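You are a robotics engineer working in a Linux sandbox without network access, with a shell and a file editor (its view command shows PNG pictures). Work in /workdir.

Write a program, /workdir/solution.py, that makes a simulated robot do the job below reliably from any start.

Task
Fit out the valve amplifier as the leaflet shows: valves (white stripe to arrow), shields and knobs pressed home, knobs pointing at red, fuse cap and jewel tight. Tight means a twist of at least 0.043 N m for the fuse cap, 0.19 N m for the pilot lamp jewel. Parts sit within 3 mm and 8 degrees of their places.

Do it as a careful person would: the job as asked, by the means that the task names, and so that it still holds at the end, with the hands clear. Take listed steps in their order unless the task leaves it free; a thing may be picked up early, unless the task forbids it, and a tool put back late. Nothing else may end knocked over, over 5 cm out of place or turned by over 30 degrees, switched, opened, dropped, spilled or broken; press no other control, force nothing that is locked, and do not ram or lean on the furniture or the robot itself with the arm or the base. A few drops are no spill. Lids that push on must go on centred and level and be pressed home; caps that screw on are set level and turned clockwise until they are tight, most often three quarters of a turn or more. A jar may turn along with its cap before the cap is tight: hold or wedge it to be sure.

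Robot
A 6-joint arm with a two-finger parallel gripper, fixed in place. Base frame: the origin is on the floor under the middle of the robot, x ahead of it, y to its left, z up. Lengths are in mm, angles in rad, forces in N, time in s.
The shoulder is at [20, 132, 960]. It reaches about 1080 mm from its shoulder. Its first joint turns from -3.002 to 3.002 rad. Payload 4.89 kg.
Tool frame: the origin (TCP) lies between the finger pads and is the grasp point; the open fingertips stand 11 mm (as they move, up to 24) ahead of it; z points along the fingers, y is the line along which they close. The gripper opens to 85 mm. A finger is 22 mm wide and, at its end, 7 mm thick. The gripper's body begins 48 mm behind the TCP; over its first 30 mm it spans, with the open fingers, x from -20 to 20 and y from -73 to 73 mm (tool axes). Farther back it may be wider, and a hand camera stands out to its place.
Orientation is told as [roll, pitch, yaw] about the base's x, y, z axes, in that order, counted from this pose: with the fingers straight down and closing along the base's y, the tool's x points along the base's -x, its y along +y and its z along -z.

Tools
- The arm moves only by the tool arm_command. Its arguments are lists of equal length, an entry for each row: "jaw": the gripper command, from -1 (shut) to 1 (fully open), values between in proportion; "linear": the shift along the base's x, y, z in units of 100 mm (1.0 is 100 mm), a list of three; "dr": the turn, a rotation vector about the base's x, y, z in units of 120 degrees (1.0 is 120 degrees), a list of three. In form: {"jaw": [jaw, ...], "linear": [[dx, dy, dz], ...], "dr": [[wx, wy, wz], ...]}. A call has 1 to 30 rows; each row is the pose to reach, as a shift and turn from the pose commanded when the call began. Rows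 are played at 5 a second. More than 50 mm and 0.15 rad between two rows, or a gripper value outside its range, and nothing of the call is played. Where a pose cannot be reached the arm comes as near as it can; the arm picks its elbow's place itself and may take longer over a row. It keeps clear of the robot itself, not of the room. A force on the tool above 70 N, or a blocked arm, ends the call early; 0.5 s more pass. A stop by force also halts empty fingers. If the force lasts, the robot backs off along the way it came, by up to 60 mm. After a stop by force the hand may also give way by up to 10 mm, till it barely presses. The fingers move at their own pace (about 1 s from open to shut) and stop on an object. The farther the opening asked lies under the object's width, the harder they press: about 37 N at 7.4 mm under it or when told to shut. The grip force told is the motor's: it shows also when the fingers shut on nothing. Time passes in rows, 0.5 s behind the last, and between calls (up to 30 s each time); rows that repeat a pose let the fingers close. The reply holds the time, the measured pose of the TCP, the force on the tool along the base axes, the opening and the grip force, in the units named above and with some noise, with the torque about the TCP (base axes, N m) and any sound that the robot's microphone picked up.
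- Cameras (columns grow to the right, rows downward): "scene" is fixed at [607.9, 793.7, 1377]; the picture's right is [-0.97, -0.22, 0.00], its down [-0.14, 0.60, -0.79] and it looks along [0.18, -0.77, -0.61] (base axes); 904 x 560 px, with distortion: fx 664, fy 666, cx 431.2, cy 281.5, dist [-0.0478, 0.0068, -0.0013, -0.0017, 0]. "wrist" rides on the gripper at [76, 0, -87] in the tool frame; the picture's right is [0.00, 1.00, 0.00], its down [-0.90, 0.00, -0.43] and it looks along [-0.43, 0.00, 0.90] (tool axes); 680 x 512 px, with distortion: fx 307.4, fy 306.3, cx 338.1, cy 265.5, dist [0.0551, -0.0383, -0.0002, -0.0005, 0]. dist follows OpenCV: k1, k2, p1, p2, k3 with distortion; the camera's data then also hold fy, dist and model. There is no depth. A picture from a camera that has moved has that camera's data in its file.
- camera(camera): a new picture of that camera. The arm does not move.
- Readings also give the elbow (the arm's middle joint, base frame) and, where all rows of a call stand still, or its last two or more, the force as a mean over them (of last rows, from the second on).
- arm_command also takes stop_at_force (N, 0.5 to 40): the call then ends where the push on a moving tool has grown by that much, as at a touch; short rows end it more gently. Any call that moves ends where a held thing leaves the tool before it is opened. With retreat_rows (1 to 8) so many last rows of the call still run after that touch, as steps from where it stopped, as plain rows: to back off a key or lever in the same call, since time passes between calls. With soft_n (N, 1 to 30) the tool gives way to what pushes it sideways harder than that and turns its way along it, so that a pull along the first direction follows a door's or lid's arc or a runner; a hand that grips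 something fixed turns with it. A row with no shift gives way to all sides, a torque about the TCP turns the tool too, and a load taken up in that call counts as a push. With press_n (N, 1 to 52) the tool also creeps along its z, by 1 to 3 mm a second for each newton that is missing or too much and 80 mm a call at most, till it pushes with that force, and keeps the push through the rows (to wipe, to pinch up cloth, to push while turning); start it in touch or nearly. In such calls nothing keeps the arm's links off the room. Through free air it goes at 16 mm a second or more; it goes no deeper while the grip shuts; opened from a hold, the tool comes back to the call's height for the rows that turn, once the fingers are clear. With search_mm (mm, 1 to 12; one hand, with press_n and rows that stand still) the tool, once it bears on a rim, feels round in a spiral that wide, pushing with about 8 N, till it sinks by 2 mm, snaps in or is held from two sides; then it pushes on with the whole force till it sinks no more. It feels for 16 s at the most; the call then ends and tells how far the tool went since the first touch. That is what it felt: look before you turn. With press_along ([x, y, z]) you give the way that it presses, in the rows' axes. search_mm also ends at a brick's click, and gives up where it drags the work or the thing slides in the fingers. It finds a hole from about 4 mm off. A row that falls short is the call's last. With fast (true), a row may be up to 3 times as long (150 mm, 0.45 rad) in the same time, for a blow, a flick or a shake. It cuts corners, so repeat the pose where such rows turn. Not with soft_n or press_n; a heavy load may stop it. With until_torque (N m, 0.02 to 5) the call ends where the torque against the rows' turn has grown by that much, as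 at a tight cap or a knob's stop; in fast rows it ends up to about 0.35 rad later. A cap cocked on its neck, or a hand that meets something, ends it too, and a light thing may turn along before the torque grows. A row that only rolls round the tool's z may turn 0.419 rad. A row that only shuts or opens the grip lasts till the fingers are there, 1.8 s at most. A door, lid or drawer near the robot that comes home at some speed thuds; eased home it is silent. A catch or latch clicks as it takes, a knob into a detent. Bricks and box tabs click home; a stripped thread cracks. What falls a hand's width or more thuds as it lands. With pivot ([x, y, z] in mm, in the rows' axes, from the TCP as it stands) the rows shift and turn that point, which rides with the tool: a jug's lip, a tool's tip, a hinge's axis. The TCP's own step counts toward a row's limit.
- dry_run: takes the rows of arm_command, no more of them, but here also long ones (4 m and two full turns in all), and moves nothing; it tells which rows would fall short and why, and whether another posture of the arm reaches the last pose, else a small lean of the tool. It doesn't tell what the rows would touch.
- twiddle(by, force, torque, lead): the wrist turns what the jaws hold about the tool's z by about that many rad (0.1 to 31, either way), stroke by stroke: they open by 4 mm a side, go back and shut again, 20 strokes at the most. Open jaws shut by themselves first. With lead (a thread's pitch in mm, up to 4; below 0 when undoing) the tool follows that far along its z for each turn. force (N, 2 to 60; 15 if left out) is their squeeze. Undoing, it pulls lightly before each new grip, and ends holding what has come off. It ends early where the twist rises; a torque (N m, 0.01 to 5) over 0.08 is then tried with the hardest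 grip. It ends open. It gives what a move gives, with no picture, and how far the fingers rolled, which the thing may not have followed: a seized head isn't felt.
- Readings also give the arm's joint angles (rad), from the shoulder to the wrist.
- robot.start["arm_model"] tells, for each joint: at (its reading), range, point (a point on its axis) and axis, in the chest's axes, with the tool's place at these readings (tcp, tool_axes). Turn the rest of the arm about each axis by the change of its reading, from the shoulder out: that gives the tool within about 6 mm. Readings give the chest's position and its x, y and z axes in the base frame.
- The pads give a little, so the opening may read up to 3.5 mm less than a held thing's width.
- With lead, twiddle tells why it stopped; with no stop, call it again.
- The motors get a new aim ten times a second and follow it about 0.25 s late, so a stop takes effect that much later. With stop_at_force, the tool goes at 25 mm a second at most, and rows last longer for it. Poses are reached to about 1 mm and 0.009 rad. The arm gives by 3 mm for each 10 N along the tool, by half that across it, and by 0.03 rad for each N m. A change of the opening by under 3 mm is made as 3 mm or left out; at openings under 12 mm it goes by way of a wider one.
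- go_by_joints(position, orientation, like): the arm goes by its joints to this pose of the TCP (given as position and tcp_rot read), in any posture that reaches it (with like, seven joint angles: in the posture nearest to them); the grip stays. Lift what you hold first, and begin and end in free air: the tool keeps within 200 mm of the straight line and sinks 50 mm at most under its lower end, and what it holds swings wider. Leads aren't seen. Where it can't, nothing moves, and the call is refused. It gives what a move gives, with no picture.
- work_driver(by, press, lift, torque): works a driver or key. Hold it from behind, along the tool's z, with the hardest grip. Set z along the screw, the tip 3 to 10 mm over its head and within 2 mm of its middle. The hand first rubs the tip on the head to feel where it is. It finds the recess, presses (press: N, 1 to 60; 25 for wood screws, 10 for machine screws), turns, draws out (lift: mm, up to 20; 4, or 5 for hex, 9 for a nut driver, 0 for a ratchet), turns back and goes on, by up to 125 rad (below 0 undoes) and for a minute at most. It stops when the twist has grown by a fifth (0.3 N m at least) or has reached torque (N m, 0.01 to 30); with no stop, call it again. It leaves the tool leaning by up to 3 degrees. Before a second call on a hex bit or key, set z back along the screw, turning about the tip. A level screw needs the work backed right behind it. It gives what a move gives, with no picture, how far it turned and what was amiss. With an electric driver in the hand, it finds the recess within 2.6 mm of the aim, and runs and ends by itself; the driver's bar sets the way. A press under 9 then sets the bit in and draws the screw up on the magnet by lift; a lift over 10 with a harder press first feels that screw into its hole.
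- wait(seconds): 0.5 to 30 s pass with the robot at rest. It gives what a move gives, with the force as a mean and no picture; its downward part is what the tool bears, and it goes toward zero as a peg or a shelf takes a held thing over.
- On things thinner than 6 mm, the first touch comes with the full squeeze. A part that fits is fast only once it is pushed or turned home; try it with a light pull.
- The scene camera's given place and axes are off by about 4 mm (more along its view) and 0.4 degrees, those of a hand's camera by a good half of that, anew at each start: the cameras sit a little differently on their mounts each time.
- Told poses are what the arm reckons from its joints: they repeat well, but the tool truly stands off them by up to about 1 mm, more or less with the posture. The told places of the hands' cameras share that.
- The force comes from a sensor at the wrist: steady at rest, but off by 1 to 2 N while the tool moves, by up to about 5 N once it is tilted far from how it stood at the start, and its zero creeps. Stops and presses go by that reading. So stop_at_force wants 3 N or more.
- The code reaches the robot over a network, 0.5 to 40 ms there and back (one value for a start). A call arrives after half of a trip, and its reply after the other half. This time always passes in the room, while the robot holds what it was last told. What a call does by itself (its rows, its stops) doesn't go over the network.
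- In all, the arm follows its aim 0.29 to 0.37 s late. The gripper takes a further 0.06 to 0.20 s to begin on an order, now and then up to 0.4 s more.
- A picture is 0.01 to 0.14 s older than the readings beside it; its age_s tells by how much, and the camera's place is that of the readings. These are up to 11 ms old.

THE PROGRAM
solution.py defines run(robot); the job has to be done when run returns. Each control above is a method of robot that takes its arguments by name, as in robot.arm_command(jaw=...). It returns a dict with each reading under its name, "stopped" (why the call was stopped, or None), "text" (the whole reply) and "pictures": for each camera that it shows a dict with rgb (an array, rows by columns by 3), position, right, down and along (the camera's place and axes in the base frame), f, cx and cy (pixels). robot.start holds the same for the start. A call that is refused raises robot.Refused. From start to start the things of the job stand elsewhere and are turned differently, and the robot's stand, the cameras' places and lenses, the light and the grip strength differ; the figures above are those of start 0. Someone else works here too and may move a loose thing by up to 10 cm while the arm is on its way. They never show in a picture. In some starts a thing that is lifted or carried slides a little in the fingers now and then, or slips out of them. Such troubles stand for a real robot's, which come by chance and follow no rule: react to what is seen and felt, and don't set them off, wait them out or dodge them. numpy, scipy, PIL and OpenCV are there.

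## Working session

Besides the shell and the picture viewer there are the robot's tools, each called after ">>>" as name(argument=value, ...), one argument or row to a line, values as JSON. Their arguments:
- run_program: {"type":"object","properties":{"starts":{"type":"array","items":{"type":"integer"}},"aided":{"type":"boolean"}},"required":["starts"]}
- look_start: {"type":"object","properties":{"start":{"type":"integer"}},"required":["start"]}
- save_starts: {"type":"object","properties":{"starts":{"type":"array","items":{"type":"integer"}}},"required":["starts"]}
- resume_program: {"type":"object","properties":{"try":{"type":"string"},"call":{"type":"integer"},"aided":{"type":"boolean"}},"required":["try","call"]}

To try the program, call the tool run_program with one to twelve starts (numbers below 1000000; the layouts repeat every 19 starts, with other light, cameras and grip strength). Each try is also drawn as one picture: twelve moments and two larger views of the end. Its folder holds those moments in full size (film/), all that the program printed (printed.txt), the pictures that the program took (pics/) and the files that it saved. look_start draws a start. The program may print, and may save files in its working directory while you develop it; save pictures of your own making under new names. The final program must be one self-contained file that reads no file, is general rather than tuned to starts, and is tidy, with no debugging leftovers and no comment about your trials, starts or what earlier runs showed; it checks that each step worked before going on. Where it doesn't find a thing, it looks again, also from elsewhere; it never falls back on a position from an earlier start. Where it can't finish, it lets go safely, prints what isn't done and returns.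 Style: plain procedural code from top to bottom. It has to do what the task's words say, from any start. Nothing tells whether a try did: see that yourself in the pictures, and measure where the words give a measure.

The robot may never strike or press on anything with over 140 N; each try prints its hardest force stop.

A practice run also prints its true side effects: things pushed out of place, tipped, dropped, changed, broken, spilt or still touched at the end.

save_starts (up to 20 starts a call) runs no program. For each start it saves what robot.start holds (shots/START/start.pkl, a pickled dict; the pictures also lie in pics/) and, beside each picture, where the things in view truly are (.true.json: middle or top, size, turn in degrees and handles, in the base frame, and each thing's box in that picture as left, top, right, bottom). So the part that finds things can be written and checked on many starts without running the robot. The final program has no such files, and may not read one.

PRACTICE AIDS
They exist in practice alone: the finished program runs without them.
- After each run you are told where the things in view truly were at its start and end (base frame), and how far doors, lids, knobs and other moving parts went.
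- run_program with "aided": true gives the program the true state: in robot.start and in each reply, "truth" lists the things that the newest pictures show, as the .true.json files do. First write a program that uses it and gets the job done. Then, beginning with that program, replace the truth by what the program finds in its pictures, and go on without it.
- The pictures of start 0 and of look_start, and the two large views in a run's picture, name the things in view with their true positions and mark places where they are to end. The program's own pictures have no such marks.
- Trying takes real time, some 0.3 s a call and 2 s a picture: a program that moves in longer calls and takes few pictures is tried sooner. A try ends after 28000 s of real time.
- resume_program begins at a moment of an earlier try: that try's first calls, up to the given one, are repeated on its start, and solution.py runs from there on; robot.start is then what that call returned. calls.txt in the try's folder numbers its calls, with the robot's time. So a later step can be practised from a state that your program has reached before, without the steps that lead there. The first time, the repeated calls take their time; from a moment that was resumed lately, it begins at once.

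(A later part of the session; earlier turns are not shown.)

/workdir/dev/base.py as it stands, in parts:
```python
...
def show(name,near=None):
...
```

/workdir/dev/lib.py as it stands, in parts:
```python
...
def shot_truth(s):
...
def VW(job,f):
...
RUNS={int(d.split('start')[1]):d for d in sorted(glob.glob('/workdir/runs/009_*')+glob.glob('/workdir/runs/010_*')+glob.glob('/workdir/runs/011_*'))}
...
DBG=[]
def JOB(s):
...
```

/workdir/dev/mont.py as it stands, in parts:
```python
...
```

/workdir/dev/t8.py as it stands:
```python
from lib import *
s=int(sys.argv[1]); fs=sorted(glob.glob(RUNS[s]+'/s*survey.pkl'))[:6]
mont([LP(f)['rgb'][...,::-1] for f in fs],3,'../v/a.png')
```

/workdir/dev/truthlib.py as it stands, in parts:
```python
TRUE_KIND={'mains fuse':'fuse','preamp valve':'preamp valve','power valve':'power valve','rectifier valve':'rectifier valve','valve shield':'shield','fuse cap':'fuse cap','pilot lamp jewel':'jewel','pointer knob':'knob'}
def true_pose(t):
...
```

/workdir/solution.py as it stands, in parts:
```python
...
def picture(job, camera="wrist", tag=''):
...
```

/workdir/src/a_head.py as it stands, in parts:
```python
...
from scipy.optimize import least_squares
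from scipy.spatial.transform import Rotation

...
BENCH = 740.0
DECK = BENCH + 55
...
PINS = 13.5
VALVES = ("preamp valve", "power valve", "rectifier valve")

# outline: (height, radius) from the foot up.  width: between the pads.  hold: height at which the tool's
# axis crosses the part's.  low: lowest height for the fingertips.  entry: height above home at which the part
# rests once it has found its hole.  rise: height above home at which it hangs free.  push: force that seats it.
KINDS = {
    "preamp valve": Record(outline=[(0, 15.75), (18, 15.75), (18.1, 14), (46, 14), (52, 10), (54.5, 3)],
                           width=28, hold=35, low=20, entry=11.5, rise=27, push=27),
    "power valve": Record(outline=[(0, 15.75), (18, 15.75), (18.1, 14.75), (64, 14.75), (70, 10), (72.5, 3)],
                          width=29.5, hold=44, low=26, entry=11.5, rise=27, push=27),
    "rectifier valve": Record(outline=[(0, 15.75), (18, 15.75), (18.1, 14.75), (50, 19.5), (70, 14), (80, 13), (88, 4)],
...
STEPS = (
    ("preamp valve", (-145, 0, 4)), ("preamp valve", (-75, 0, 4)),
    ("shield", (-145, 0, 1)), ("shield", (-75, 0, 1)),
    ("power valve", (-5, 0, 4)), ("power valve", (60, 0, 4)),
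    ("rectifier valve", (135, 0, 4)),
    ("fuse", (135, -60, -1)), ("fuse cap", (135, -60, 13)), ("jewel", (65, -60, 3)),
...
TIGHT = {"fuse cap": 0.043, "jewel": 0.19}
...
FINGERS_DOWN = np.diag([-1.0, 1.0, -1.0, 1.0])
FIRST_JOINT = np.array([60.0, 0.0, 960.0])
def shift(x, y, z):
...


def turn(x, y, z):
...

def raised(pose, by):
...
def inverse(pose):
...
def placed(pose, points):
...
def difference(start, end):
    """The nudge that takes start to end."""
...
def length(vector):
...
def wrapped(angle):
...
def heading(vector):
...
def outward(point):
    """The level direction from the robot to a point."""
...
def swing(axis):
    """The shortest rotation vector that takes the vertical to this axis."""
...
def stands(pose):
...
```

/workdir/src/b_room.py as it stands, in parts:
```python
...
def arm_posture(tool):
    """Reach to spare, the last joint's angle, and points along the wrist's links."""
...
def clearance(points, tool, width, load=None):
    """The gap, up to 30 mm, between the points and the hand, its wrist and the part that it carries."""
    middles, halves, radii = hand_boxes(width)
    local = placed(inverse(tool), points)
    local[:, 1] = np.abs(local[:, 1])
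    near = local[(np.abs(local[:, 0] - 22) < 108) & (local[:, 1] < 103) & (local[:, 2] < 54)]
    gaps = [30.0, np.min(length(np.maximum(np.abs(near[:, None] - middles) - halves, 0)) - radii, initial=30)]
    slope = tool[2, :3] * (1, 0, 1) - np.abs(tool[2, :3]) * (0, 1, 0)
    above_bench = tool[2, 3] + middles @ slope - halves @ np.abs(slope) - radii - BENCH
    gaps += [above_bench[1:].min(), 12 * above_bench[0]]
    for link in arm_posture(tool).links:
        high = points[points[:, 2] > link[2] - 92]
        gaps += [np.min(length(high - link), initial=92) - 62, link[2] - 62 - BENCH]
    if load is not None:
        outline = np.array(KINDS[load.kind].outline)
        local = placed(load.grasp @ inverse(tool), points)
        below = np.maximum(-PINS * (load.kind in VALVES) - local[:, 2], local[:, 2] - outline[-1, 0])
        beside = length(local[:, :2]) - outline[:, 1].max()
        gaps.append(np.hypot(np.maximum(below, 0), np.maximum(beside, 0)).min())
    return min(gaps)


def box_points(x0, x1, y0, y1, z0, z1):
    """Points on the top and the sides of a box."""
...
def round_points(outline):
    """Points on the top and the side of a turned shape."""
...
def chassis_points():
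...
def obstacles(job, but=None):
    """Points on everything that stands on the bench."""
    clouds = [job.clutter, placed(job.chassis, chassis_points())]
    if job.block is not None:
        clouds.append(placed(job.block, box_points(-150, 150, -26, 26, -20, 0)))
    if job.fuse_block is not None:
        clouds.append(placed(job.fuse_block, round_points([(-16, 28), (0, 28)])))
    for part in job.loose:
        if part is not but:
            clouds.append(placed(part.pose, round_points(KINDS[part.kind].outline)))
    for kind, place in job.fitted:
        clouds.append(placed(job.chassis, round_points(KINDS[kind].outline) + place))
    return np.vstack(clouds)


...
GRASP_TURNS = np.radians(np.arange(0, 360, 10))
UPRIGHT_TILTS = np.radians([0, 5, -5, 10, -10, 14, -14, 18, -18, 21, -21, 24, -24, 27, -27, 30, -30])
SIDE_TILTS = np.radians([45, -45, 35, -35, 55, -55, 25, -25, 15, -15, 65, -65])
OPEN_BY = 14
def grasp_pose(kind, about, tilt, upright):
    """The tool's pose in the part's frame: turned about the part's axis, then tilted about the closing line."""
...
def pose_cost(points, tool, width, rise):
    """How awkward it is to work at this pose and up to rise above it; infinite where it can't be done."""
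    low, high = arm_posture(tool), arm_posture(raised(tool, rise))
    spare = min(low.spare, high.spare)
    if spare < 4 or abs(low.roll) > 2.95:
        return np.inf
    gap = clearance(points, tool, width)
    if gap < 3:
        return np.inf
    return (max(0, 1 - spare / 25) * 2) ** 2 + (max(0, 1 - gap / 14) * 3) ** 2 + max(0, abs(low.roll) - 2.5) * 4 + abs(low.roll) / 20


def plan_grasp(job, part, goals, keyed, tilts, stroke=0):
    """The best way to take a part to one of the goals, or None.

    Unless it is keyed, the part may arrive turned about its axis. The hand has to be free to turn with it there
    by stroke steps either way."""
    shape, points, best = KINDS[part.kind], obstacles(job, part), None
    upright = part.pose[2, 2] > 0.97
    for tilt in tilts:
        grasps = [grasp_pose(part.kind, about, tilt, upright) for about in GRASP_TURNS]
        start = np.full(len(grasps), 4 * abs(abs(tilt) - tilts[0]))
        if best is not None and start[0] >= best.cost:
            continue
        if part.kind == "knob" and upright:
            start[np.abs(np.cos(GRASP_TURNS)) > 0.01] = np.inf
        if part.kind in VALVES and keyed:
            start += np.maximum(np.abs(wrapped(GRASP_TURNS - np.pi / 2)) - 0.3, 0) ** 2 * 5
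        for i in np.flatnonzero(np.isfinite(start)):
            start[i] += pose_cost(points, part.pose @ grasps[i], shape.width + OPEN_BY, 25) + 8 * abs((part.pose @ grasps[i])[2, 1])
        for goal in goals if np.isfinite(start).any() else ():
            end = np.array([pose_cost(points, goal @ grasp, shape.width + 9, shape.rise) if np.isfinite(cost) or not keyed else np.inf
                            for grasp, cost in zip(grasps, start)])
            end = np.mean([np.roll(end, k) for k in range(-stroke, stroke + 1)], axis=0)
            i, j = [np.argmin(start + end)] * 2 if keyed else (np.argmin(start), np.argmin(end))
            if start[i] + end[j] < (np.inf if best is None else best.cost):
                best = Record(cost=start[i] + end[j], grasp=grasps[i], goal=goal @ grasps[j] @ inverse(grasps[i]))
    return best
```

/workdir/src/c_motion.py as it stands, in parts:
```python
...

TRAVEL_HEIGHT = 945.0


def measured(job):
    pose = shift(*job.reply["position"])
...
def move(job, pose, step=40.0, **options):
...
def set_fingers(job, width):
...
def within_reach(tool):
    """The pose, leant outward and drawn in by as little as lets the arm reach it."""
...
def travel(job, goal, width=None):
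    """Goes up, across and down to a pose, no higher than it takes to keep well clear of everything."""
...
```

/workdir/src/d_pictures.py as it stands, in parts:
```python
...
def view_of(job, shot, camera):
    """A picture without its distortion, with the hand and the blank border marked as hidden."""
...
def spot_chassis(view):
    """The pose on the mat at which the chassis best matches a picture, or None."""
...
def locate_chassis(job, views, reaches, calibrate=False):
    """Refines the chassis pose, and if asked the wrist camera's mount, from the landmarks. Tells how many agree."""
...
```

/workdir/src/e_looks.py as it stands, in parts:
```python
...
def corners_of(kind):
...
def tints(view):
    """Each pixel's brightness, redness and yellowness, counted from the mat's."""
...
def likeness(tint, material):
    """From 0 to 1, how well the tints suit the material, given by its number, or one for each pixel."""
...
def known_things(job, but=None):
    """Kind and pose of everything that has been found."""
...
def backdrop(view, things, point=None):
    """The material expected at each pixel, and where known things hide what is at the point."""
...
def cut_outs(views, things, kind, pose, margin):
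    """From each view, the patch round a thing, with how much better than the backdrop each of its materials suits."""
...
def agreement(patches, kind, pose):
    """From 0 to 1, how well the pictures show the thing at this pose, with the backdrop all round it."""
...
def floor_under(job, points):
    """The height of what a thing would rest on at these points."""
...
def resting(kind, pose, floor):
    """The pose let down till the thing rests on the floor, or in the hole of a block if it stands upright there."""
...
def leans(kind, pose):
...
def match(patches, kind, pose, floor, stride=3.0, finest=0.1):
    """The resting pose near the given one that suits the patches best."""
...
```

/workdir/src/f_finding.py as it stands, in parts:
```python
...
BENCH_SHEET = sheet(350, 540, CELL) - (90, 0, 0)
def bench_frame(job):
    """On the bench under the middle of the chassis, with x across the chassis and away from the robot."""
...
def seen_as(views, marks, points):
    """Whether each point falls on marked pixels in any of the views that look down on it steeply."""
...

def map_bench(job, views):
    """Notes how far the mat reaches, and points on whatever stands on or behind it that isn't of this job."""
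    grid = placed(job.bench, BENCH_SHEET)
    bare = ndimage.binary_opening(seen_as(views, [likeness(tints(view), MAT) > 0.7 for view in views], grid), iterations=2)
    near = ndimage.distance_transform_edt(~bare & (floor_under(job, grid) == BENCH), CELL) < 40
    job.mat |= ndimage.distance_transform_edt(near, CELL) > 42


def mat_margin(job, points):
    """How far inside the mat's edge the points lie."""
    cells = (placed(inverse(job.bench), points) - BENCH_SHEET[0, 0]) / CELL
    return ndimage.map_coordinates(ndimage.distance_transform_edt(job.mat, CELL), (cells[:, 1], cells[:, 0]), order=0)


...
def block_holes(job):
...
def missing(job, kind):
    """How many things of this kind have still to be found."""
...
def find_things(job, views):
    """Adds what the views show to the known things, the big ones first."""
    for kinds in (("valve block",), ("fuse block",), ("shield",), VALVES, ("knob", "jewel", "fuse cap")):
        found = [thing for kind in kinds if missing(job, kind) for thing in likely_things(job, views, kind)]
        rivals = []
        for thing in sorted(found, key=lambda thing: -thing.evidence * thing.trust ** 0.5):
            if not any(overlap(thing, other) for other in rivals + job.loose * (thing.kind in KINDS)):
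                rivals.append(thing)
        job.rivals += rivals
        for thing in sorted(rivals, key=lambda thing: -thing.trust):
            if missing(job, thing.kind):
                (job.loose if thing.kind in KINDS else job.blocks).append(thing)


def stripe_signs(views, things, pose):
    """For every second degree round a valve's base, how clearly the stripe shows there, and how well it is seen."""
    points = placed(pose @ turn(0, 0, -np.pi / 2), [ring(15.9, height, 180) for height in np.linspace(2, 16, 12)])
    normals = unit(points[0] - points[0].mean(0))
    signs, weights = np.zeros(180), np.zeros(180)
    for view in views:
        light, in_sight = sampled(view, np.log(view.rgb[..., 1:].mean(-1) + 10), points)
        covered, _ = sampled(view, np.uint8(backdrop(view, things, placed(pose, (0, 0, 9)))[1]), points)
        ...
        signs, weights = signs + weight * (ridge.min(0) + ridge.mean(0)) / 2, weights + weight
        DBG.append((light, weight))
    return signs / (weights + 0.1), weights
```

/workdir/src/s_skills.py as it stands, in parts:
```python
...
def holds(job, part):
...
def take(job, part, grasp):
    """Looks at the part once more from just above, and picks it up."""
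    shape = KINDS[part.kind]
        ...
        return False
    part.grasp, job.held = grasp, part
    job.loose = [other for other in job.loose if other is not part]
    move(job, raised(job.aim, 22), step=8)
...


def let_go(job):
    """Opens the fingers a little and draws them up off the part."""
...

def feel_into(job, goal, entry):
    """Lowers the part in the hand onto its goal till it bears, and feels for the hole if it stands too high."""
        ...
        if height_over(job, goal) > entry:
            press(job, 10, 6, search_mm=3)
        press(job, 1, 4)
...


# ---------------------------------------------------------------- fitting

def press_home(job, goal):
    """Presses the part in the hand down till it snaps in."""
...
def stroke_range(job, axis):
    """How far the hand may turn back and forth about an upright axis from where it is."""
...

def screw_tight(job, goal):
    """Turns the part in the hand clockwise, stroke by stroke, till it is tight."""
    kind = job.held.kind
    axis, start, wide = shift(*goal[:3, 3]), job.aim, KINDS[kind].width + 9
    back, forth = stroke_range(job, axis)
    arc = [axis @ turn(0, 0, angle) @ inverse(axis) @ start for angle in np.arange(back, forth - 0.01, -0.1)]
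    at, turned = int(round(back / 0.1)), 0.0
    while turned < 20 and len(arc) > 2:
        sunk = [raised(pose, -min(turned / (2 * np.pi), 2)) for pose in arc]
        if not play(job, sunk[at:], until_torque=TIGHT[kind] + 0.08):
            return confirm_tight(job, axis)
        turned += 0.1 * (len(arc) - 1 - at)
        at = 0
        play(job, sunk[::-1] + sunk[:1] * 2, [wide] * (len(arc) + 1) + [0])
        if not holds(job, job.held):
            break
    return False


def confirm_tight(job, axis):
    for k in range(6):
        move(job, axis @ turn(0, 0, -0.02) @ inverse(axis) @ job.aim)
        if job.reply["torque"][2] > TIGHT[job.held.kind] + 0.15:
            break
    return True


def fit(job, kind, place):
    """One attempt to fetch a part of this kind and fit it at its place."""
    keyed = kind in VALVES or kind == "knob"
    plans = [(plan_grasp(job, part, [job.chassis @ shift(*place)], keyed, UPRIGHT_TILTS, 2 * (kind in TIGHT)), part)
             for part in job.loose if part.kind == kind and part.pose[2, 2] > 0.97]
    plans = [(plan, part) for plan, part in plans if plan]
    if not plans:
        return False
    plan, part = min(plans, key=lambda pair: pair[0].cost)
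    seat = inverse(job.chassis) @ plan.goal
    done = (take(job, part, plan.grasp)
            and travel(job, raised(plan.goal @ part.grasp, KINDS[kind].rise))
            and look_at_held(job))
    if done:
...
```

```bash
cd /workdir && export OMP_NUM_THREADS=1 && python - <<'E'
import re
def sub(f,a,b,n=1):
    s=open(f).read(); assert a in s,(f,a); open(f,'w').write(s.replace(a,b))
# room
sub('src/b_room.py','''    if job.block is not None:
        clouds.append(placed(job.block, box_points(-150, 150, -26, 26, -20, 0)))
    if job.fuse_block is not None:
        clouds.append(placed(job.fuse_block, round_points([(-16, 28), (0, 28)])))
''','''    for block in job.blocks:
        corners = corners_of(block.kind)
        clouds.append(placed(block.pose, box_points(*np.c_[corners.min(0), corners.max(0)].ravel())))
''')
sub('src/b_room.py','upright = part.pose[2, 2] > 0.97','upright = stands(part.pose)')
sub('src/b_room.py','max(0, abs(low.roll) - 2.5) * 4','max(0, abs(low.roll) - 2.7) * 2')
sub('src/c_motion.py','TRAVEL_HEIGHT = 945.0\n\n\n','')
# finding
sub('src/f_finding.py','''        DBG.append((light, weight))
''','')
sub('src/f_finding.py','''        job.rivals += rivals
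''','')
sub('src/f_finding.py','''def map_bench(job, views):
    """Notes how far the mat reaches, and points on whatever stands on or behind it that isn't of this job."""''','''def map_mat(job, views):
    """Notes how far the mat reaches, be it bare or under the things on it."""''')
sub('src/f_finding.py','''def mat_margin(''','''def map_clutter(job, views):
    """Notes points on whatever else stands on the mat or behind it."""
    things, clouds = known_things(job), []
    plain = [(likeness(tints(view), MAT) > 0.2) | ndimage.binary_dilation(backdrop(view, things)[0] != MAT, iterations=9)
             for view in views]
    behind_edge = np.cumsum(job.mat, axis=1)[::2, ::2] > 8
    for height, cells in ((8, 1), (40, 4), (75, 4)):
        grid = placed(raised(job.bench, height), BENCH_SHEET[::2, ::2])
        taken = behind_edge & seen_as(views, [~mark for mark in plain], grid) & ~seen_as(views, plain, grid)
        taken = ndimage.binary_opening(taken, np.ones((cells, cells)))
        clouds.append(grid[taken & ~ndimage.binary_erosion(taken, iterations=3)])
    job.clutter = np.vstack(clouds)


def mat_margin(''')
sub('src/f_finding.py','''                (job.loose if thing.kind in KINDS else job.blocks).append(thing)
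''','''                (job.loose if thing.kind in KINDS else job.blocks).append(thing)
    for block in job.blocks:
        if block.kind == "fuse block" and missing(job, "fuse"):
            job.loose.append(Record(kind="fuse", pose=resting("fuse", block.pose, block.pose[2, 3]), floor=block.pose[2, 3], views=views))
''')
open('src/g_looking.py','w').write('''# ---------------------------------------------------------------- looking round

# Where the hand stops to look: x, y and z in the bench frame, its roll and its outward lean.
BENCH_STOPS = ((-260, 260, 260, 0, 0), (-340, 0, 200, 0, 0.3), (-260, -260, 260, 0, 0),
               (-90, -260, 260, 0, 0), (-90, 0, 260, 0, 0), (-90, 260, 260, 0, 0))
DECK_STOPS = ((-40, 60, 200, -2, 0), (-40, 40, 180, -1, 0), (-60, 0, 180, 0, 0), (-40, -40, 180, 1, 0), (-40, -60, 200, 2, 0))


def look_from(job, stops, offset=(0, 0, 0)):
    views = []
    for *place, roll, lean in stops:
        tool = job.bench @ shift(*np.add(place, offset)) @ turn(0, 0, roll) @ turn(0, -lean, 0) @ FINGERS_DOWN
        out = outward(tool[:3, 3])
        travel(job, within_reach(shift(*out * min(850 - out @ (tool[:3, 3] - FIRST_JOINT), 0)) @ tool), 85)
        views.append(take_picture(job))
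    return views


def find_chassis(job):
    """Finds the chassis, first with the fixed camera, else from high over the bench. Gives the views of the bench."""
    for bearing in (None, 0, 0.6, -0.6):
        if bearing is not None:
            travel(job, turn(0, 0, bearing) @ shift(600, 0, 1100) @ FINGERS_DOWN, 85)
        for camera in ("scene",) if bearing is None else ("wrist", "scene"):
            pose = spot_chassis(take_picture(job, camera))
            if pose is not None:
                job.chassis = pose
                job.bench, job.mat = bench_frame(job), np.zeros(BENCH_SHEET.shape[:2], bool)
                views = look_from(job, BENCH_STOPS)
                if locate_chassis(job, views, (28, 8)) >= 6:
                    return views if locate_chassis(job, views + look_from(job, DECK_STOPS), (8, 3, 3), True) >= 12 else None
    return None


def survey(job):
    """Finds everything on the bench afresh, each time from somewhat elsewhere. Tells whether the chassis was found."""
    views = None
    if job.bench is not None:
        job.surveys += 1
        views = look_from(job, BENCH_STOPS, (30 * np.cos(2.4 * job.surveys), 60 * np.sin(2.4 * job.surveys), 0))
        if locate_chassis(job, views + look_from(job, DECK_STOPS[1:4]), (16, 3)) < 6:
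            views = None
    views = views or find_chassis(job)
    if views:
        job.blocks, job.loose, job.in_doubt = [], [], False
        map_mat(job, views)
        find_things(job, views)
        map_clutter(job, views)
        for part in job.loose:
            if part.kind in VALVES and stands(part.pose):
                turn_to_stripe(job, part, views, 180)
    return bool(views)


def look_closely(job, part):
    """Refines a part's pose from a new picture. Tells whether the part is still there."""
    view = take_picture(job)
    in_block = part.kind == "fuse" and stands(part.pose)
    thing = next(block for block in job.blocks if block.kind == "fuse block") if in_block else part
    thing.views = thing.views + [view]
    things = [known for known in known_things(job, thing) if known[1] is not part.pose]
    patches = cut_outs(thing.views if leans(thing.kind, thing.pose) else [view], things, thing.kind, thing.pose, 12)
    pose = match(patches, thing.kind, thing.pose, thing.floor, 1.5, 0.08)
    if (agreement(cut_outs([view], things, thing.kind, pose, 12), thing.kind, pose) < 0.25
            or length(pose[:3, 3] - thing.pose[:3, 3]) > 9):
        job.in_doubt = True
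        return False
    part.pose = pose @ inverse(thing.pose) @ part.pose
    thing.pose = pose
    return True


def turn_to_stripe(job, part, views, within):
    """Turns a valve's pose to where the views show its stripe, within so many degrees. Tells whether they do."""
    signs, _ = stripe_signs(views, known_things(job, part), part.pose)
    signs[np.abs(STRIPE_ANGLES) > np.radians(within)] = 0
    if signs.max() < 0.2:
        return False
    peak = STRIPE_ANGLES[np.argmax(signs)]
    offsets = wrapped(STRIPE_ANGLES - peak)
    weights = np.maximum(signs - signs.max() / 3, 0) * (np.abs(offsets) < 0.25)
    part.pose = part.pose @ turn(0, 0, peak + np.average(offsets, weights=weights))
    return True


def find_stripe(job, part):
    """Looks at a standing valve from the side where its stripe most likely is, till the stripe is seen face on."""
    for _ in range(7):
        signs, weights = stripe_signs(part.views, known_things(job, part), part.pose)
        unseen = ndimage.gaussian_filter1d(np.exp(-3 * weights), 12, mode="wrap")
        part.pose = part.pose @ turn(0, 0, STRIPE_ANGLES[np.argmax(np.maximum(signs, 0.12) + 0.1 * unseen)])
        above, points = raised(part.pose, BENCH + 140 - part.pose[2, 3]), obstacles(job)
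        tools = [within_reach(above @ turn(0, 0, np.pi / 2 + off) @ shift(-30, 0, up) @ FINGERS_DOWN)
                 for up in (0, 25, 50) for off in (0, 0.25, -0.25)]
        travel(job, next((tool for tool in tools if pose_cost(points, tool, 70, 0) < 5), tools[-1]), 70)
        if not look_closely(job, part):
            return False
        if turn_to_stripe(job, part, part.views[-1:], 32):
            return True
    job.in_doubt = True
    return False


''')
sub('src/f_finding.py','''def stripe_signs(''','''STRIPE_ANGLES = wrapped(np.radians(np.arange(0, 360, 2)))


def stripe_signs(''')
s=open('src/s_skills.py').read()
a=s.index('def screw_tight')
s=s[:a]+'''def screw_tight(job, goal):
    """Turns the part in the hand clockwise, stroke by stroke, till it is tight."""
    kind = job.held.kind
    axis, start, wide = shift(*goal[:3, 3]), job.aim, KINDS[kind].width + 9
    back, forth = stroke_range(job, axis)
    arc = [axis @ turn(0, 0, angle) @ inverse(axis) @ start for angle in np.arange(back, forth - 0.01, -0.1)]
    at, turned = int(round(back / 0.1)), 0.0
    for _ in range(40):
        sunk = [raised(pose, -min(turned / (2 * np.pi), 2)) for pose in arc]
        if not play(job, sunk[at:], until_torque=TIGHT[kind] + 0.08) and bears_twist(job, axis):
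            return True
        turned, at = turned - difference(sunk[at], job.aim)[5], 0
        way = sunk[int(np.argmin([length(difference(pose, job.aim)[3:]) for pose in sunk]))::-1]
        play(job, [job.aim] + way + way[-1:] * 2, [wide] * (len(way) + 2) + [0])
        if turned > 20 or not holds(job, job.held):
            break
    return False


def bears_twist(job, axis):
    """Leans on the part in the hand a little further. Tells whether it resists with more than it needs to be tight."""
    for _ in range(3):
        move(job, axis @ turn(0, 0, -0.02 - TIGHT[job.held.kind] / 6) @ inverse(axis) @ job.aim)
        if job.reply["torque"][2] > TIGHT[job.held.kind] + 0.1:
            return True
    return False


def fit(job, part, plan):
    """One attempt to fetch a part and fit it. A part that doesn't go in is put down again."""
    shape, seat = KINDS[part.kind], inverse(job.chassis) @ plan.goal
    done = take(job, part, plan.grasp) and carry(job, plan.goal)
    if done:
        locate_chassis(job, [take_picture(job)], (4,))
        goal, job.heard = job.chassis @ seat, ""
        done = feel_into(job, goal, shape.entry) or "snap" in job.heard
        if done and part.kind in TIGHT:
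            done = screw_tight(job, goal)
        elif done and shape.push:
            done = press_home(job, goal)
    if done:
        let_go(job)
    elif job.held:
        put_down(job)
    return done


def plan_fit(job, part, place):
    if not stands(part.pose):
        return None
    return plan_grasp(job, part, [job.chassis @ shift(*place)], part.kind in KEYED, UPRIGHT_TILTS, 2 * (part.kind in TIGHT))


def carry_out(job, kind, place):
    """Fits a part of this kind at its place, looking round and trying again where that is needed."""
    for attempt in range(10):
        if (job.in_doubt or all(part.kind != kind for part in job.loose)) and not survey(job):
            break
        plans = [(plan_fit(job, part, place), part) for part in job.loose if part.kind == kind]
        if not plans:
            continue
        plan, part = sorted(plans, key=lambda pair: pair[0].cost if pair[0] else np.inf)[attempt // 3 % len(plans)]
        if kind in VALVES and stands(part.pose):
            if not find_stripe(job, part):
                continue
            plan = plan_fit(job, part, place)
        if plan is None:
            set_aside(job, part)
        elif fit(job, part, plan):
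            job.fitted.append((kind, place))
            return True
    return False


'''
s=s.replace('''# ---------------------------------------------------------------- fitting
''','''def carry(job, goal):
    """Brings the part in the hand over its goal. Tells whether it arrives there."""
    part = job.held
    return travel(job, raised(goal @ part.grasp, KINDS[part.kind].rise)) and holds(job, part)


def resting_places(job, part):
    """Where a part can be stood: valves and the fuse in a free hole of their block, the others on free mat."""
    if part.kind == "fuse":
        spots = [block.pose[:3, 3] for block in job.blocks if block.kind == "fuse block"]
    elif part.kind in VALVES:
        spots = [hole for hole in block_holes(job)
                 if all(other is part or length(other.pose[:3, 3] - hole) > 20 for other in job.loose)]
    else:
        grid = placed(job.bench, BENCH_SHEET[::8, ::8]).reshape(-1, 3)
        room = cKDTree(obstacles(job, part)[:, :2]).query(grid[:, :2])[0]
        x, y, _ = np.abs(placed(inverse(job.chassis), grid)).T
        free = (mat_margin(job, grid) > 35) & (room > 30) & ((x > 230) | (y > 145 + job.pull))
        awkward = np.abs(length((grid - FIRST_JOINT)[:, :2]) - 650) + length(grid - job.chassis[:3, 3]) / 2 - 4 * np.minimum(room, 90)
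        spots = grid[free][np.argsort(awkward[free])[:12:4]]
    facing = turn(0, 0, heading(job.chassis[:, 0]))
    return [resting(part.kind, shift(*spot) @ facing, spot[2]) for spot in spots]


def put_down(job):
    """Stands the part in the hand on the handiest of its resting places, and lets go of it."""
    part, points = job.held, obstacles(job)
    shape = KINDS[part.kind]
    options = [min(((pose_cost(points, place @ turn(0, 0, spin) @ part.grasp, shape.width + 9, shape.rise)
                     + abs(wrapped(spin)) * (part.kind == "knob"), place @ turn(0, 0, spin)) for spin in GRASP_TURNS),
                   key=lambda option: option[0]) for place in resting_places(job, part)]
    for cost, goal in sorted(options, key=lambda option: option[0])[:2]:
        if holds(job, part) and cost < np.inf and carry(job, goal):
            if feel_into(job, goal, 9 if part.kind in VALVES + ("fuse",) else 20, 6):
                let_go(job)
                job.loose.append(Record(kind=part.kind, pose=goal, floor=floor_under(job, goal[:3, 3]), views=[]))
                return
    if holds(job, part):
        move(job, raised(job.aim, BENCH - job.aim[2, 3]), step=5, stop_at_force=4)
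    let_go(job)
    job.in_doubt = True


def set_aside(job, part):
    """Stands a part where it is easy to take; if the hand can't get at it, then a neighbour that is in the way."""
    for other in sorted(job.loose, key=lambda other: length(other.pose[:3, 3] - part.pose[:3, 3]))[:3]:
        places = [place for place in resting_places(job, other) if other is part or length(place[:3, 3] - other.pose[:3, 3]) > 20]
        plan = plan_grasp(job, other, places, False, UPRIGHT_TILTS if other.pose[2, 2] > 0.7 else SIDE_TILTS)
        if plan:
            take(job, other, plan.grasp)
            if job.held:
                put_down(job)
            return
    job.in_doubt = True


# ---------------------------------------------------------------- fitting
''')
s=s.replace('def feel_into(job, goal, entry):','def feel_into(job, goal, entry, search=3):').replace('search_mm=3','search_mm=search')
s=s.replace('''    part.grasp, job.held = grasp, part
''','''    if part.kind in VALVES and stands(part.pose):
        grasp = turn(0, 0, -roll_in_grip(job, part)) @ grasp
    part.grasp, job.held = grasp, part
''')
open('src/s_skills.py','w').write(s)
open('src/g_looking.py','a').write('''def roll_in_grip(job, part):
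    """How far a standing valve has turned as the fingers shut on it; nought where its stripe isn't in sight."""
    before, views = part.pose, [take_picture(job)]
    part.pose = match(cut_outs(views, known_things(job, part), part.kind, before, 8), part.kind, before, part.floor, 1, 0.1)
    seen = length(part.pose[:3, 3] - before[:3, 3]) < 3 and turn_to_stripe(job, part, views, 20)
    return difference(before, part.pose)[5] if seen else 0


''')
sub('src/a_head.py','''"rectifier valve")

# outline''','''"rectifier valve")
KEYED = VALVES + ("knob",)

# outline''')
sub('src/a_head.py','from scipy.spatial.transform','from scipy.spatial import cKDTree\nfrom scipy.spatial.transform')
open('src/t_chassis.py','w').write('''# ---------------------------------------------------------------- bringing the chassis within reach

def worst_step(chassis):
    """How awkward the most awkward of the leaflet's steps is with the chassis at this pose."""
    trial, costs = Record(chassis=chassis, blocks=[], loose=[], fitted=[], clutter=np.zeros((0, 3))), []
    for kind, place in STEPS:
        plan = plan_fit(trial, Record(kind=kind, pose=chassis @ shift(*place)), place)
        if plan is None:
            return np.inf
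        costs.append(plan.cost)
        trial.fitted.append((kind, place))
    return max(costs)


def pull_needed(job):
    """How far the chassis has to come, transformers first, for the arm to reach all its places."""
    if job.chassis[:3, 1] @ outward(job.chassis[:3, 3]) > 0:
        return 0
    for distance in (0, 20, 30, 40, 55, 70, 85, 100, 115):
        if worst_step(job.chassis @ shift(0, distance, 0)) < 9:
            return distance
    return 130


def in_the_way(job, part):
    x, y, _ = placed(inverse(job.chassis) @ part.pose, corners_of(part.kind)).T
    return part.floor == BENCH and ((np.abs(x) < 190) & (y > 0) & (y < 120 + job.pull)).any()


def pull_chassis(job):
    """Takes the chassis by its small transformer and slides it towards the robot."""
    tool = min((job.chassis @ shift(-10, 68, 29) @ turn(0, 0, yaw) @ FINGERS_DOWN for yaw in (0, np.pi)),
               key=lambda pose: abs(arm_posture(pose).roll))
    if travel(job, within_reach(raised(tool, 60)), 70) and move(job, tool, step=10, stop_at_force=8):
        set_fingers(job, 0)
        if abs(job.reply["opening"] - 48) < 6:
            move(job, shift(*job.chassis[:3, 1] * (job.pull + 10)) @ tool, step=3)
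            move(job, shift(*difference(job.aim, measured(job))[:3]) @ job.aim, step=3)
            job.chassis = shift(*difference(tool, measured(job))[:2], 0) @ job.chassis
        set_fingers(job, 70)
    move(job, within_reach(raised(job.aim, 60)), step=20)
    job.in_doubt = True


def bring_within_reach(job):
    """Draws the chassis nearer if the arm can't reach all its places, first clearing its way."""
    for _ in range(12):
        if job.in_doubt:
            if not survey(job):
                break
            job.pull = None
        if job.pull is None:
            job.pull = pull_needed(job)
        if not job.pull:
            break
        blocking = [part for part in job.loose if in_the_way(job, part)]
        if blocking:
            set_aside(job, max(blocking, key=lambda part: placed(part.pose, corners_of(part.kind))[:, 2].max()))
        else:
            pull_chassis(job)
    job.pull = 0


def push_chassis_back(job, home):
    """Slides the chassis back with both fingertips on its rear wall, if it stands far from where it was."""
    for _ in range(3):
        away = placed(inverse(job.chassis), home[:3, 3])
        if length(away) < 42 or away[1] > -20:
            break
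        wall = job.chassis @ shift(-10, 95, -14) @ turn(0, 0, -np.pi / 2)
        before, touching, after = (wall @ shift(x - 14, 0, 0) @ turn(0, -0.35, 0) @ FINGERS_DOWN for x in (-10, 0, -away[1] - 12))
        if travel(job, raised(before, 40), 85) and move(job, before, step=10, stop_at_force=8):
            move(job, after, step=3)
            job.chassis = job.chassis @ shift(0, difference(touching, measured(job))[:3] @ job.chassis[:3, 1], 0)
            move(job, shift(*job.chassis[:3, 1] * 30) @ job.aim, step=6)
    return length(job.chassis[:3, 3] - home[:3, 3]) < 50


''')
open('src/u_run.py','w').write('''# ---------------------------------------------------------------- the job

def run(robot):
    job = Record(robot=robot, reply=robot.start, width=85, held=None, heard="", mount=np.zeros(6),
                 chassis=shift(2000, 0, DECK), bench=None, blocks=[], loose=[], fitted=[], clutter=np.zeros((0, 3)),
                 surveys=0, in_doubt=True, pull=None)
    job.aim = measured(job)
    try:
        if survey(job):
            home = job.chassis
            bring_within_reach(job)
            for kind, place in STEPS:
                if not carry_out(job, kind, place):
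                    break
            if not push_chassis_back(job, home):
                print("Not done: the chassis isn't back in its place.")
            travel(job, within_reach(job.bench @ shift(-260, 0, 260) @ FINGERS_DOWN), 85)
        else:
            print("The chassis can't be found.")
    except robot.Refused as refusal:
        print("The robot refused a move:", refusal)
        if job.held:
            put_down(job)
    for number, (kind, _) in enumerate(STEPS, 1):
        if number > len(job.fitted):
            print(f"Not done: part {number} of {len(STEPS)}, a {kind}.")
''')
open('dev/spy.py','w').write('''

# ======== dev logging only
import pickle, time, inspect, traceback
np.set_printoptions(suppress=True,precision=1,linewidth=250)
LOG=open('log.txt','w'); SPY=Record(n=0,truth=[],off=np.zeros(3),notes=[])
def log(*a): print(*a,file=LOG,flush=True)
def note(*a): log('NOTE',*a); SPY.notes.append(' '.join(map(str,a)))
def who(k=2): return '<'.join([f.function for f in inspect.stack(0)[2:8] if f.function not in ('wrapper','<listcomp>')][:k])
def brief(t): return f"{t['name']} {t['centre']} y{t['yaw']} t{t.get('tilt')}"
def versus(kind,P):
    c=placed(P,(0,2.7*(kind=='knob'),(KINDS[kind].outline[-1][0]-PINS*(kind in VALVES))/2)) if kind in KINDS else P[:3,3]-(0,0,9)
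    T=[t for t in SPY.truth if TRUE_KIND.get(t['name'],t['name'])==kind]
    if not T: return None
    t=min(T,key=lambda t:length(c-t['centre']))
    return np.r_[t['centre']+SPY.off-c,np.degrees(wrapped(np.radians(t['yaw'])-heading(P[:,0])))*(kind in KEYED and P[2,2]>.99),t.get('tilt',0)-np.degrees(np.arccos(min(P[2,2],1)))]
def take_picture(job, camera="wrist"):
    r=job.robot.camera(camera=camera); tag={'look_from':'survey','look_closely':'close','fit':'held','roll_in_grip':'grip'}.get(who(1),camera)
    pic=dict(r['pictures'][camera]); pic['tool']=measured(job); pic['truth']=r.get('truth'); pic['opening']=job.reply['opening']
    pic['held']=(job.held.kind,job.held.grasp) if job.held else None; pic['mount']=job.mount; pic['known']=known_things(job); pic['fitted']=list(job.fitted); pic['bench']=job.bench
    pic['rgb']=cv2.imencode('.png',pic['rgb'])[1]
    pickle.dump(pic,open(f's{SPY.n:03d}{tag}.pkl','wb')); log('PIC',SPY.n,tag); SPY.n+=1
    SPY.truth=(SPY.truth if tag=='survey' else [])+(r.get('truth') or [])
    if job.held:
        e=versus(job.held.kind,measured(job)@inverse(job.held.grasp)); log('INHAND',e)
        if e is not None and (length(e[:3])>3 or abs(e[3])>4 or abs(e[4])>3): note('inhand',job.held.kind,e,job.reply['t'])
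    return view_of(job,r['pictures'][camera],camera)
_play=play
def play(job,poses,widths=None,**o):
    ok=_play(job,poses,widths,**o); r=job.reply
    skip=('t:','position','tcp_rot','force:','torque:','opening','gripper_force','joint','elbow','chest','mean force')
    e=difference(poses[-1],measured(job)); txt=' | '.join(l[:110] for l in r['text'].split('\\n') if not l.startswith(skip))
    log(r['t'],who(),len(poses),{k:v for k,v in o.items() if k!='press_along'} or '',r['position'],'e',np.round(e[:3],1).tolist(),round(float(length(e[3:])),3),'F',r['force'],'Tz',r['torque'][2],'op',r['opening'],txt)
    if (not ok and not o) or any(w in txt for w in ('thud','crack','left the tool')): note(r['t'],who(),txt[:120])
    return ok
def spy(name,show):
    f=globals()[name]
    def wrapper(*a,**k):
        t0=time.process_time()
        if name=='survey': SPY.truth=[]
        if name=='carry_out': log('=====',*a[1:])
        r=f(*a,**k); log('>>',name,'%.1fs'%(time.process_time()-t0),show(r,*a)); return r
    globals()[name]=wrapper
def tell(th): return f"{th.kind} {th.pose[:3,3]} t{np.degrees(np.arccos(min(th.pose[2,2],1))):.0f} err {versus(th.kind,th.pose)}"
def show_survey(r,job):
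    T=[t for t in SPY.truth if t['name']=='amplifier chassis']
    if T: SPY.off=job.chassis[:3,3]-true_pose(T[-1])[:3,3]
    miss=[k for k in PIECES if missing(job,k)]
    if job.surveys or miss: note('survey',job.reply['t'],miss or '')
    for th in job.blocks+job.loose:
        e=versus(th.kind,th.pose)
        if e is not None and (length(e[:3])>5 or abs(e[4])>6): note('misplaced',tell(th))
    return f"{r} {job.chassis[:3,3]} off {SPY.off} mount {job.mount*[1,1,1,1e3,1e3,1e3]} clutter {len(job.clutter)}"+''.join(f"\\n    {tell(th)} {getattr(th,'trust',0):.2f}" for th in job.blocks+job.loose)
spy('survey',show_survey)
spy('locate_chassis',lambda r,*a:r)
spy('look_closely',lambda r,job,p:(r or note('gone',p.kind,versus(p.kind,p.pose),job.reply['t']),tell(p)))
spy('find_stripe',lambda r,job,p:(r or note('nostripe',job.reply['t']),tell(p)))
spy('roll_in_grip',lambda r,job,p:(round(float(np.degrees(r)),1),tell(p)))
spy('pull_needed',lambda r,job:r and note('pull',r))
spy('set_aside',lambda r,job,p:note('aside',p.kind[:3],'DOUBT' if job.in_doubt else ''))
spy('fit',lambda r,job,p,plan:(r or note('FAILED',p.kind,job.reply['t']),'cost %.1f tilt %.0f'%(plan.cost,np.degrees(np.arccos(-plan.grasp[2,2])))))
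spy('carry_out',lambda r,*a:r)
_run=run
def run(robot):
    try: _run(robot)
    except Exception: traceback.print_exc(file=LOG); print(traceback.format_exc()[-600:])
    print('; '.join(SPY.notes)[:900],'| cpu %.0f'%time.process_time())
''')
open('dev/build.sh','w').write('''cd /workdir
if [ "$1" = final ]; then cat src/[a-y]_*.py > solution.py; else cat src/[a-y]_*.py dev/truthlib.py dev/spy.py $1 > solution.py; fi
python -m py_compile solution.py; rm -rf __pycache__; wc -l solution.py
''')
E
sh dev/build.sh; cd dev; cat > t13.py <<'E'
from lib import *
for s in map(int,sys.argv[1:]):
    job=JOB(s); V=[VW(job,f) for f in sorted(glob.glob(RUNS[s]+'/s*survey.pkl'))][:6]; job.mat=np.zeros(BENCH_SHEET.shape[:2],bool); map_mat(job,V); map_clutter(job,V)
    t0=time.time(); job.pull=pull_needed(job); print(s,'clutter',len(job.clutter),'pull',job.pull,'%.0fs'%(time.time()-t0),[round(worst_step(job.chassis@shift(0,d,0)),1) for d in (job.pull-15,job.pull,job.pull+15)],'gap',(np.abs(placed(inverse(job.chassis)@job.blocks[0].pose,corners_of('valve block'))[:,1]).min()-95).round(),[p.kind for p in job.loose if job.pull and in_the_way(job,p)])
    for p in job.loose:
        if not stands(p.pose) or job.pull and in_the_way(job,p):
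            t0=time.time(); pl=plan_grasp(job,p,resting_places(job,p),False,UPRIGHT_TILTS if p.pose[2,2]>.7 else SIDE_TILTS)
            print('   ',p.kind,p.pose[2,2].round(2),pl and (round(pl.cost,1),np.degrees(np.arccos(-pl.grasp[2,2])).round(),'toolz',(p.pose@pl.grasp)[:3,2],'gap',clearance(obstacles(job,p),p.pose@pl.grasp,KINDS[p.kind].width+14).round(1),pl.goal[:3,3],(pl.goal@pl.grasp)[:3,2]),'%.0fs'%(time.time()-t0))
E
sed -i 's/    return min(gaps)/    return np.min(gaps)/' ../src/b_room.py
python t13.py 0 1 2 3 6 14 > /tmp/a 2>&1 & python t13.py 8 10 11 12 > /tmp/b 2>&1; wait; cat /tmp/a /tmp/b | sed 's/np.float64//g; s/array//g'
```

```text
1421 solution.py
0 clutter 1169 pull 0 2s [(1.6), (1.4), (1.4)] gap 26.0 []
1 clutter 499 pull 0 0s [(1.7), (1.8), (2.0)] gap 32.0 []
    power valve -0.02 ((0.4), (45.0), 'toolz', ([ 0.52,  0.5 , -0.69]), 'gap', (11.1), ([784.38, 381.69, 760.  ]), ([ 0.18, -0.68, -0.71])) 0s
2 clutter 1539 pull 0 0s [(1.2), (1.2), (1.2)] gap 57.0 []
    power valve -0.02 ((0.1), (45.0), 'toolz', ([ 0.28, -0.66, -0.69]), 'gap', (18.7), ([703.43, 226.92, 760.  ]), ([ 0.7 ,  0.06, -0.71])) 0s
3 clutter 1278 pull 0 0s [(1.2), (1.2), (1.2)] gap 28.0 []
    power valve -0.02 ((0.0), (45.0), 'toolz', ([-0.43, -0.58, -0.69]), 'gap', (18.7), ([ 751.55, -129.08,  760.  ]), ([ 0.64, -0.3 , -0.71])) 0s
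    preamp valve 0.87 ((6.6), (30.0), 'toolz', ([-0.02, -0.03, -1.  ]), 'gap', (4.5), ([ 751.55, -129.08,  760.  ]), ([ 0.45, -0.21, -0.87])) 0s
6 clutter 1246 pull 0 0s [(1.5), (1.7), (1.9)] gap 87.0 []
    power valve -0.02 None 0s
14 clutter 1923 pull 0 2s [inf, (8.1), (2.9)] gap 40.0 []
    power valve -0.02 ((0.1), (45.0), 'toolz', ([ 0.55, -0.46, -0.69]), 'gap', (18.7), ([698.21, 438.02, 760.  ]), ([ 0.7 , -0.08, -0.71])) 0s
8 clutter 2172 pull 0 0s [(1.2), (1.2), (1.2)] gap 75.0 []
    power valve -0.02 ((0.4), (45.0), 'toolz', ([ 0.64, -0.34, -0.69]), 'gap', (11.1), ([ 672.95, -264.65,  760.  ]), ([-0.59,  0.39, -0.71])) 0s
10 clutter 1039 pull 55 6s [inf, (8.3), (3.2)] gap 103.0 ['shield', 'rectifier valve', 'fuse cap']
    shield 1.0 ((0.0), (0.0), 'toolz', ([ 0.,  0., -1.]), 'gap', (21.4), ([683.26, -89.68, 740.  ]), ([ 0.,  0., -1.])) 0s
    power valve -0.02 ((0.1), (45.0), 'toolz', ([ 0.58, -0.43, -0.69]), 'gap', (16.8), ([761.18, 390.65, 760.  ]), ([ 0.67,  0.24, -0.71])) 0s
    rectifier valve 0.07 ((0.7), (45.0), 'toolz', ([ 0.55, -0.36, -0.76]), 'gap', (10.5), ([761.18, 390.65, 760.  ]), ([ 0.67,  0.24, -0.71])) 0s
    fuse cap 1.0 ((0.8), (10.0), 'toolz', ([ 0.11, -0.13, -0.98]), 'gap', (12.5), ([703.26, -89.82, 740.  ]), ([ 0.16, -0.06, -0.98])) 0s
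11 clutter 1319 pull 115 10s [inf, (3.8), (2.6)] gap 84.0 ['preamp valve', 'knob']
    preamp valve -0.05 ((6.0), (65.0), 'toolz', ([ 0.17,  0.46, -0.87]), 'gap', (5.8), ([712.61, 329.25, 760.  ]), ([ 0.1 , -0.9 , -0.42])) 0s
    power valve -0.02 ((0.2), (45.0), 'toolz', ([ 0.72, -0.  , -0.69]), 'gap', (18.7), ([712.71, 389.25, 760.  ]), ([ 0.68,  0.2 , -0.71])) 0s
    preamp valve 1.0 ((0.1), (0.0), 'toolz', ([-0.01,  0.01, -1.  ]), 'gap', (15.2), ([712.71, 389.25, 760.  ]), ([ 0.,  0., -1.])) 0s
    knob 1.0 ((0.5), (5.0), 'toolz', ([ 0.08,  0.02, -1.  ]), 'gap', (12.5), ([ 702.77, -126.22,  740.  ]), ([ 0.08, -0.03, -1.  ])) 0s
12 clutter 1677 pull 0 2s [(1.4), (1.4), (1.4)] gap 61.0 []
    power valve -0.02 ((1.4), (65.0), 'toolz', ([-0.07, -0.43, -0.9 ]), 'gap', (25.1), ([607.32, 224.67, 760.  ]), ([ 0.9 ,  0.11, -0.42])) 0s
    rectifier valve 0.81 None 0s
    preamp valve 0.58 ((4.2), (65.0), 'toolz', ([ 0.18, -0.06, -0.98]), 'gap', (7.5), ([616.8 , 464.49, 760.  ]), ([ 0.27, -0.87, -0.42])) 0s
```

```bash
cd /workdir && export OMP_NUM_THREADS=1 && cat > dev/ed.py <<'E'
import glob
def sub(a,b,f=None):
    fs=[f] if f else [g for g in sorted(glob.glob('/workdir/src/*.py')) if a in open(g).read()]
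    assert len(fs)==1,(fs,a)
    s=open(fs[0]).read(); assert a in s,a; open(fs[0],'w').write(s.replace(a,b))
def fn(name,new):
    """replace a whole top-level function"""
    import re
    for g in sorted(glob.glob('/workdir/src/*.py')):
        s=open(g).read(); m=re.search(r'^def %s\(.*?(?=^\S|\Z)'%name,s,re.S|re.M)
        if m: open(g,'w').write(s[:m.start()]+(new.strip('\n')+'\n\n\n' if new else '')+s[m.end():]); return
    raise KeyError(name)
E
cd dev; python - <<'E'
from ed import *
sub('SIDE_TILTS = np.radians([45, -45, 35, -35, 55, -55, 25, -25, 15, -15, 65, -65])','SIDE_TILTS = np.radians(np.arange(-70, 71, 5))')
sub('def plan_grasp(job, part, goals, keyed, tilts, stroke=0):','def plan_grasp(job, part, goals, keyed, stroke=0):')
sub('''    upright = stands(part.pose)
    for tilt in tilts:
''','''    upright, halfway = stands(part.pose), length(swing(part.pose[:3, 2])) / 2
    for tilt in UPRIGHT_TILTS if upright else sorted(SIDE_TILTS, key=lambda tilt: abs(abs(tilt) - halfway)):
''')
sub('4 * abs(abs(tilt) - tilts[0])','4 * abs(abs(tilt) - halfway)')
sub(', False, UPRIGHT_TILTS if other.pose[2, 2] > 0.7 else SIDE_TILTS)',', False)')
sub('KEYED, UPRIGHT_TILTS, 2','KEYED, 2')
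E
cat > t1.py <<'E'
from lib import *
for s,ds in ((7,(0,15,30,45)),(9,(0,)),(17,(0,)),(13,(0,)),(14,(0,15)),(10,(40,55,70)),(11,(70,85,100,115))):
    C=true_pose(shot_truth(s)[0])
    for d in ds:
        ch=C@shift(0,d,0); trial=Record(chassis=ch, blocks=[], loose=[], fitted=[], clutter=np.zeros((0, 3))); out=[]
        for kind,place in STEPS:
            pl=plan_fit(trial, Record(kind=kind, pose=ch @ shift(*place)), place)
            out.append(kind[:2]+kind[-1]+(' X' if pl is None else ' %.1f/%d/g%d/r%d'%(pl.cost,round(np.degrees(np.arccos(-pl.grasp[2,2]))),clearance(obstacles(trial),pl.goal@pl.grasp,KINDS[kind].width+9),arm_posture(raised(pl.goal@pl.grasp,KINDS[kind].rise)).spare)) if pl is None or pl.cost>2.5 else '.')
            trial.fitted.append((kind,place))
        print(s,d,' '.join(out))
E
python t1.py & 
cat > t14.py <<'E'
from lib import *
for s,kind,n in ((6,'power valve',5),(12,'rectifier valve',6),(12,'preamp valve',1),(3,'preamp valve',1),(11,'preamp valve',1)):
    job=JOB(s); job.clutter=np.zeros((0,3)); job.pull=0; job.fitted=list(STEPS[:n]); p=[p for p in job.loose if p.kind==kind and not stands(p.pose)][0]
    job.loose=[o for o in job.loose if o is p or o.kind not in [k for k,_ in job.fitted]]
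    pl=plan_grasp(job,p,resting_places(job,p),False)
    print(s,p.kind,p.pose[:3,2],pl and (round(pl.cost,1),np.degrees(np.arccos(-pl.grasp[2,2])).round(),'toolz',(p.pose@pl.grasp)[:3,2],'gap',clearance(obstacles(job,p),p.pose@pl.grasp,KINDS[p.kind].width+14).round(1),pl.goal[:3,3],(pl.goal@pl.grasp)[:3,2]))
E
python t14.py | sed 's/np.float64//g; s/array//g'; wait
```

```text
6 power valve [ 0.49 -0.87 -0.02] None
12 rectifier valve [ 0.59 -0.03  0.81] ((2.5), (45.0), 'toolz', ([ 0.16,  0.02, -0.99]), 'gap', (10.8), ([616.8 , 464.49, 760.  ]), ([ 0.63,  0.32, -0.71]))
12 preamp valve [ 0.81 -0.08  0.58] ((4.5), (60.0), 'toolz', ([ 0.1 ,  0.1 , -0.99]), 'gap', (8.5), ([607.32, 224.67, 760.  ]), ([ 0.86,  0.11, -0.5 ]))
3 preamp valve [ 0.34 -0.35  0.87] ((5.5), (30.0), 'toolz', ([-0.02, -0.03, -1.  ]), 'gap', (4.5), ([ 751.55, -129.08,  760.  ]), ([ 0.45, -0.21, -0.87]))
11 preamp valve [-0.04 -1.   -0.05] ((4.6), (70.0), 'toolz', ([ 0.18,  0.38, -0.91]), 'gap', (8.4), ([712.61, 329.25, 760.  ]), ([ 0.11, -0.93, -0.34]))
7 0 . . . . . . . fue 12.8/21/g4/r11 fup X jel 7.4/14/g7/r10 . . .
7 15 . . . . . . . fue 6.6/18/g6/r17 fup X jel 3.9/14/g7/r25 . . .
7 30 . . . . . . . fue 3.0/14/g11/r14 fup 4.6/14/g10/r15 . . . .
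7 45 . . . . . . . . . . . . .
9 0 . . . . . . . . . . . . .
17 0 . . . . . . . . fup 2.7/14/g10/r23 . . . .
13 0 . . . . . . . . . . . . .
14 0 . . . . . . . fue 5.1/14/g11/r8 fup 8.2/18/g6/r22 . . . .
14 15 . . . . . . . . fup 3.1/14/g10/r20 . . . .
10 40 . . . . . . . fue 9.0/18/g6/r9 fup X jel 6.2/14/g7/r13 . knb 2.7/10/g10/r15 .
10 55 . . . . . . . fue 5.3/18/g7/r20 fup 8.1/18/g6/r21 jel 3.8/14/g7/r28 . . .
10 70 . . . . . . . . fup 3.1/14/g10/r19 . . . .
11 70 . . . . . . . fue 14.0/21/g3/r11 fup X jel 4.3/14/g7/r24 . . .
11 85 . . . . . . . fue 7.9/18/g6/r12 fup X . . . .
11 100 . . . . . . . fue 4.9/14/g11/r9 fup X . . . .
11 115 . . . . . . . . fup 3.5/14/g10/r22 . . . .
```

```bash
cd /workdir/dev && export OMP_NUM_THREADS=1 && cat > t15.py <<'E'
from lib import *
s,kind,n=6,'power valve',5
job=JOB(s); job.clutter=np.zeros((0,3)); job.pull=0; job.fitted=list(STEPS[:n]); p=[p for p in job.loose if p.kind==kind and not stands(p.pose)][0]
job.loose=[o for o in job.loose if o is p or o.kind not in [k for k,_ in job.fitted]]
Q=inverse(job.chassis)@p.pose; print(placed(Q,[(0,0,0),(0,0,44),(0,0,72)]), [(o.kind,placed(inverse(job.chassis),o.pose[:3,3])) for o in job.loose+job.blocks if 'valve' in o.kind])
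for name,pts in (('all',obstacles(job,p)),('chassis',placed(job.chassis,chassis_points())),('block',placed(job.blocks[0].pose,box_points(-150,150,-26,26,-20,0)))):
  for ob in (14,8):
    o=[]
    for tilt in np.radians([35,45,55,65,75,85]):
        G=[p.pose@grasp_pose(kind,a,t,False) for a in GRASP_TURNS for t in (tilt,-tilt)]
        o.append([round(max(float(clearance(pts,g,29.5+ob)) for g in G if abs(g[2,1])<lim)) for lim in (.05,.2,.36,.52)])
    print(name,ob,o)
E
python t15.py; python t8.py 6; python - <<'E'
import cv2
a=cv2.imread('/workdir/v/a.png'); cv2.imwrite('/workdir/v/a.png',a[512:,680:1360])
E
```

```text
[[ -87.12 -156.11  -39.04]
 [ -48.21 -135.58  -39.87]
 [ -23.45 -122.52  -40.4 ]] [('power valve', array([ -87.12, -156.11,  -39.04])), ('rectifier valve', array([ -78.41, -212.22,  -35.  ])), ('valve block', array([ -78.79, -212.21,  -35.  ]))]
all 14 [[-11, -11, -11, -11], [0, 0, 0, 0], [0, 0, 0, 0], [0, 0, 0, 0], [0, 0, 0, 0], [0, 0, 7, 7]]
all 8 [[-11, -11, -11, -11], [0, 0, 0, 0], [0, 0, 0, 0], [0, 0, 0, 0], [0, 0, 0, 0], [0, 0, 6, 6]]
chassis 14 [[-11, -11, -11, -11], [0, 0, 0, 0], [0, 0, 0, 0], [0, 0, 0, 0], [0, 0, 0, 0], [0, 0, 7, 7]]
chassis 8 [[-11, -11, -11, -11], [0, 0, 0, 0], [0, 0, 0, 0], [0, 0, 0, 0], [0, 0, 0, 0], [0, 0, 6, 6]]
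block 14 [[15, 15, 15, 15], [18, 18, 18, 18], [20, 20, 20, 20], [20, 20, 20, 20], [20, 20, 20, 20], [20, 20, 20, 20]]
block 8 [[14, 14, 14, 14], [17, 17, 17, 17], [21, 21, 21, 21], [22, 22, 22, 22], [22, 22, 22, 22], [21, 23, 23, 23]]
```

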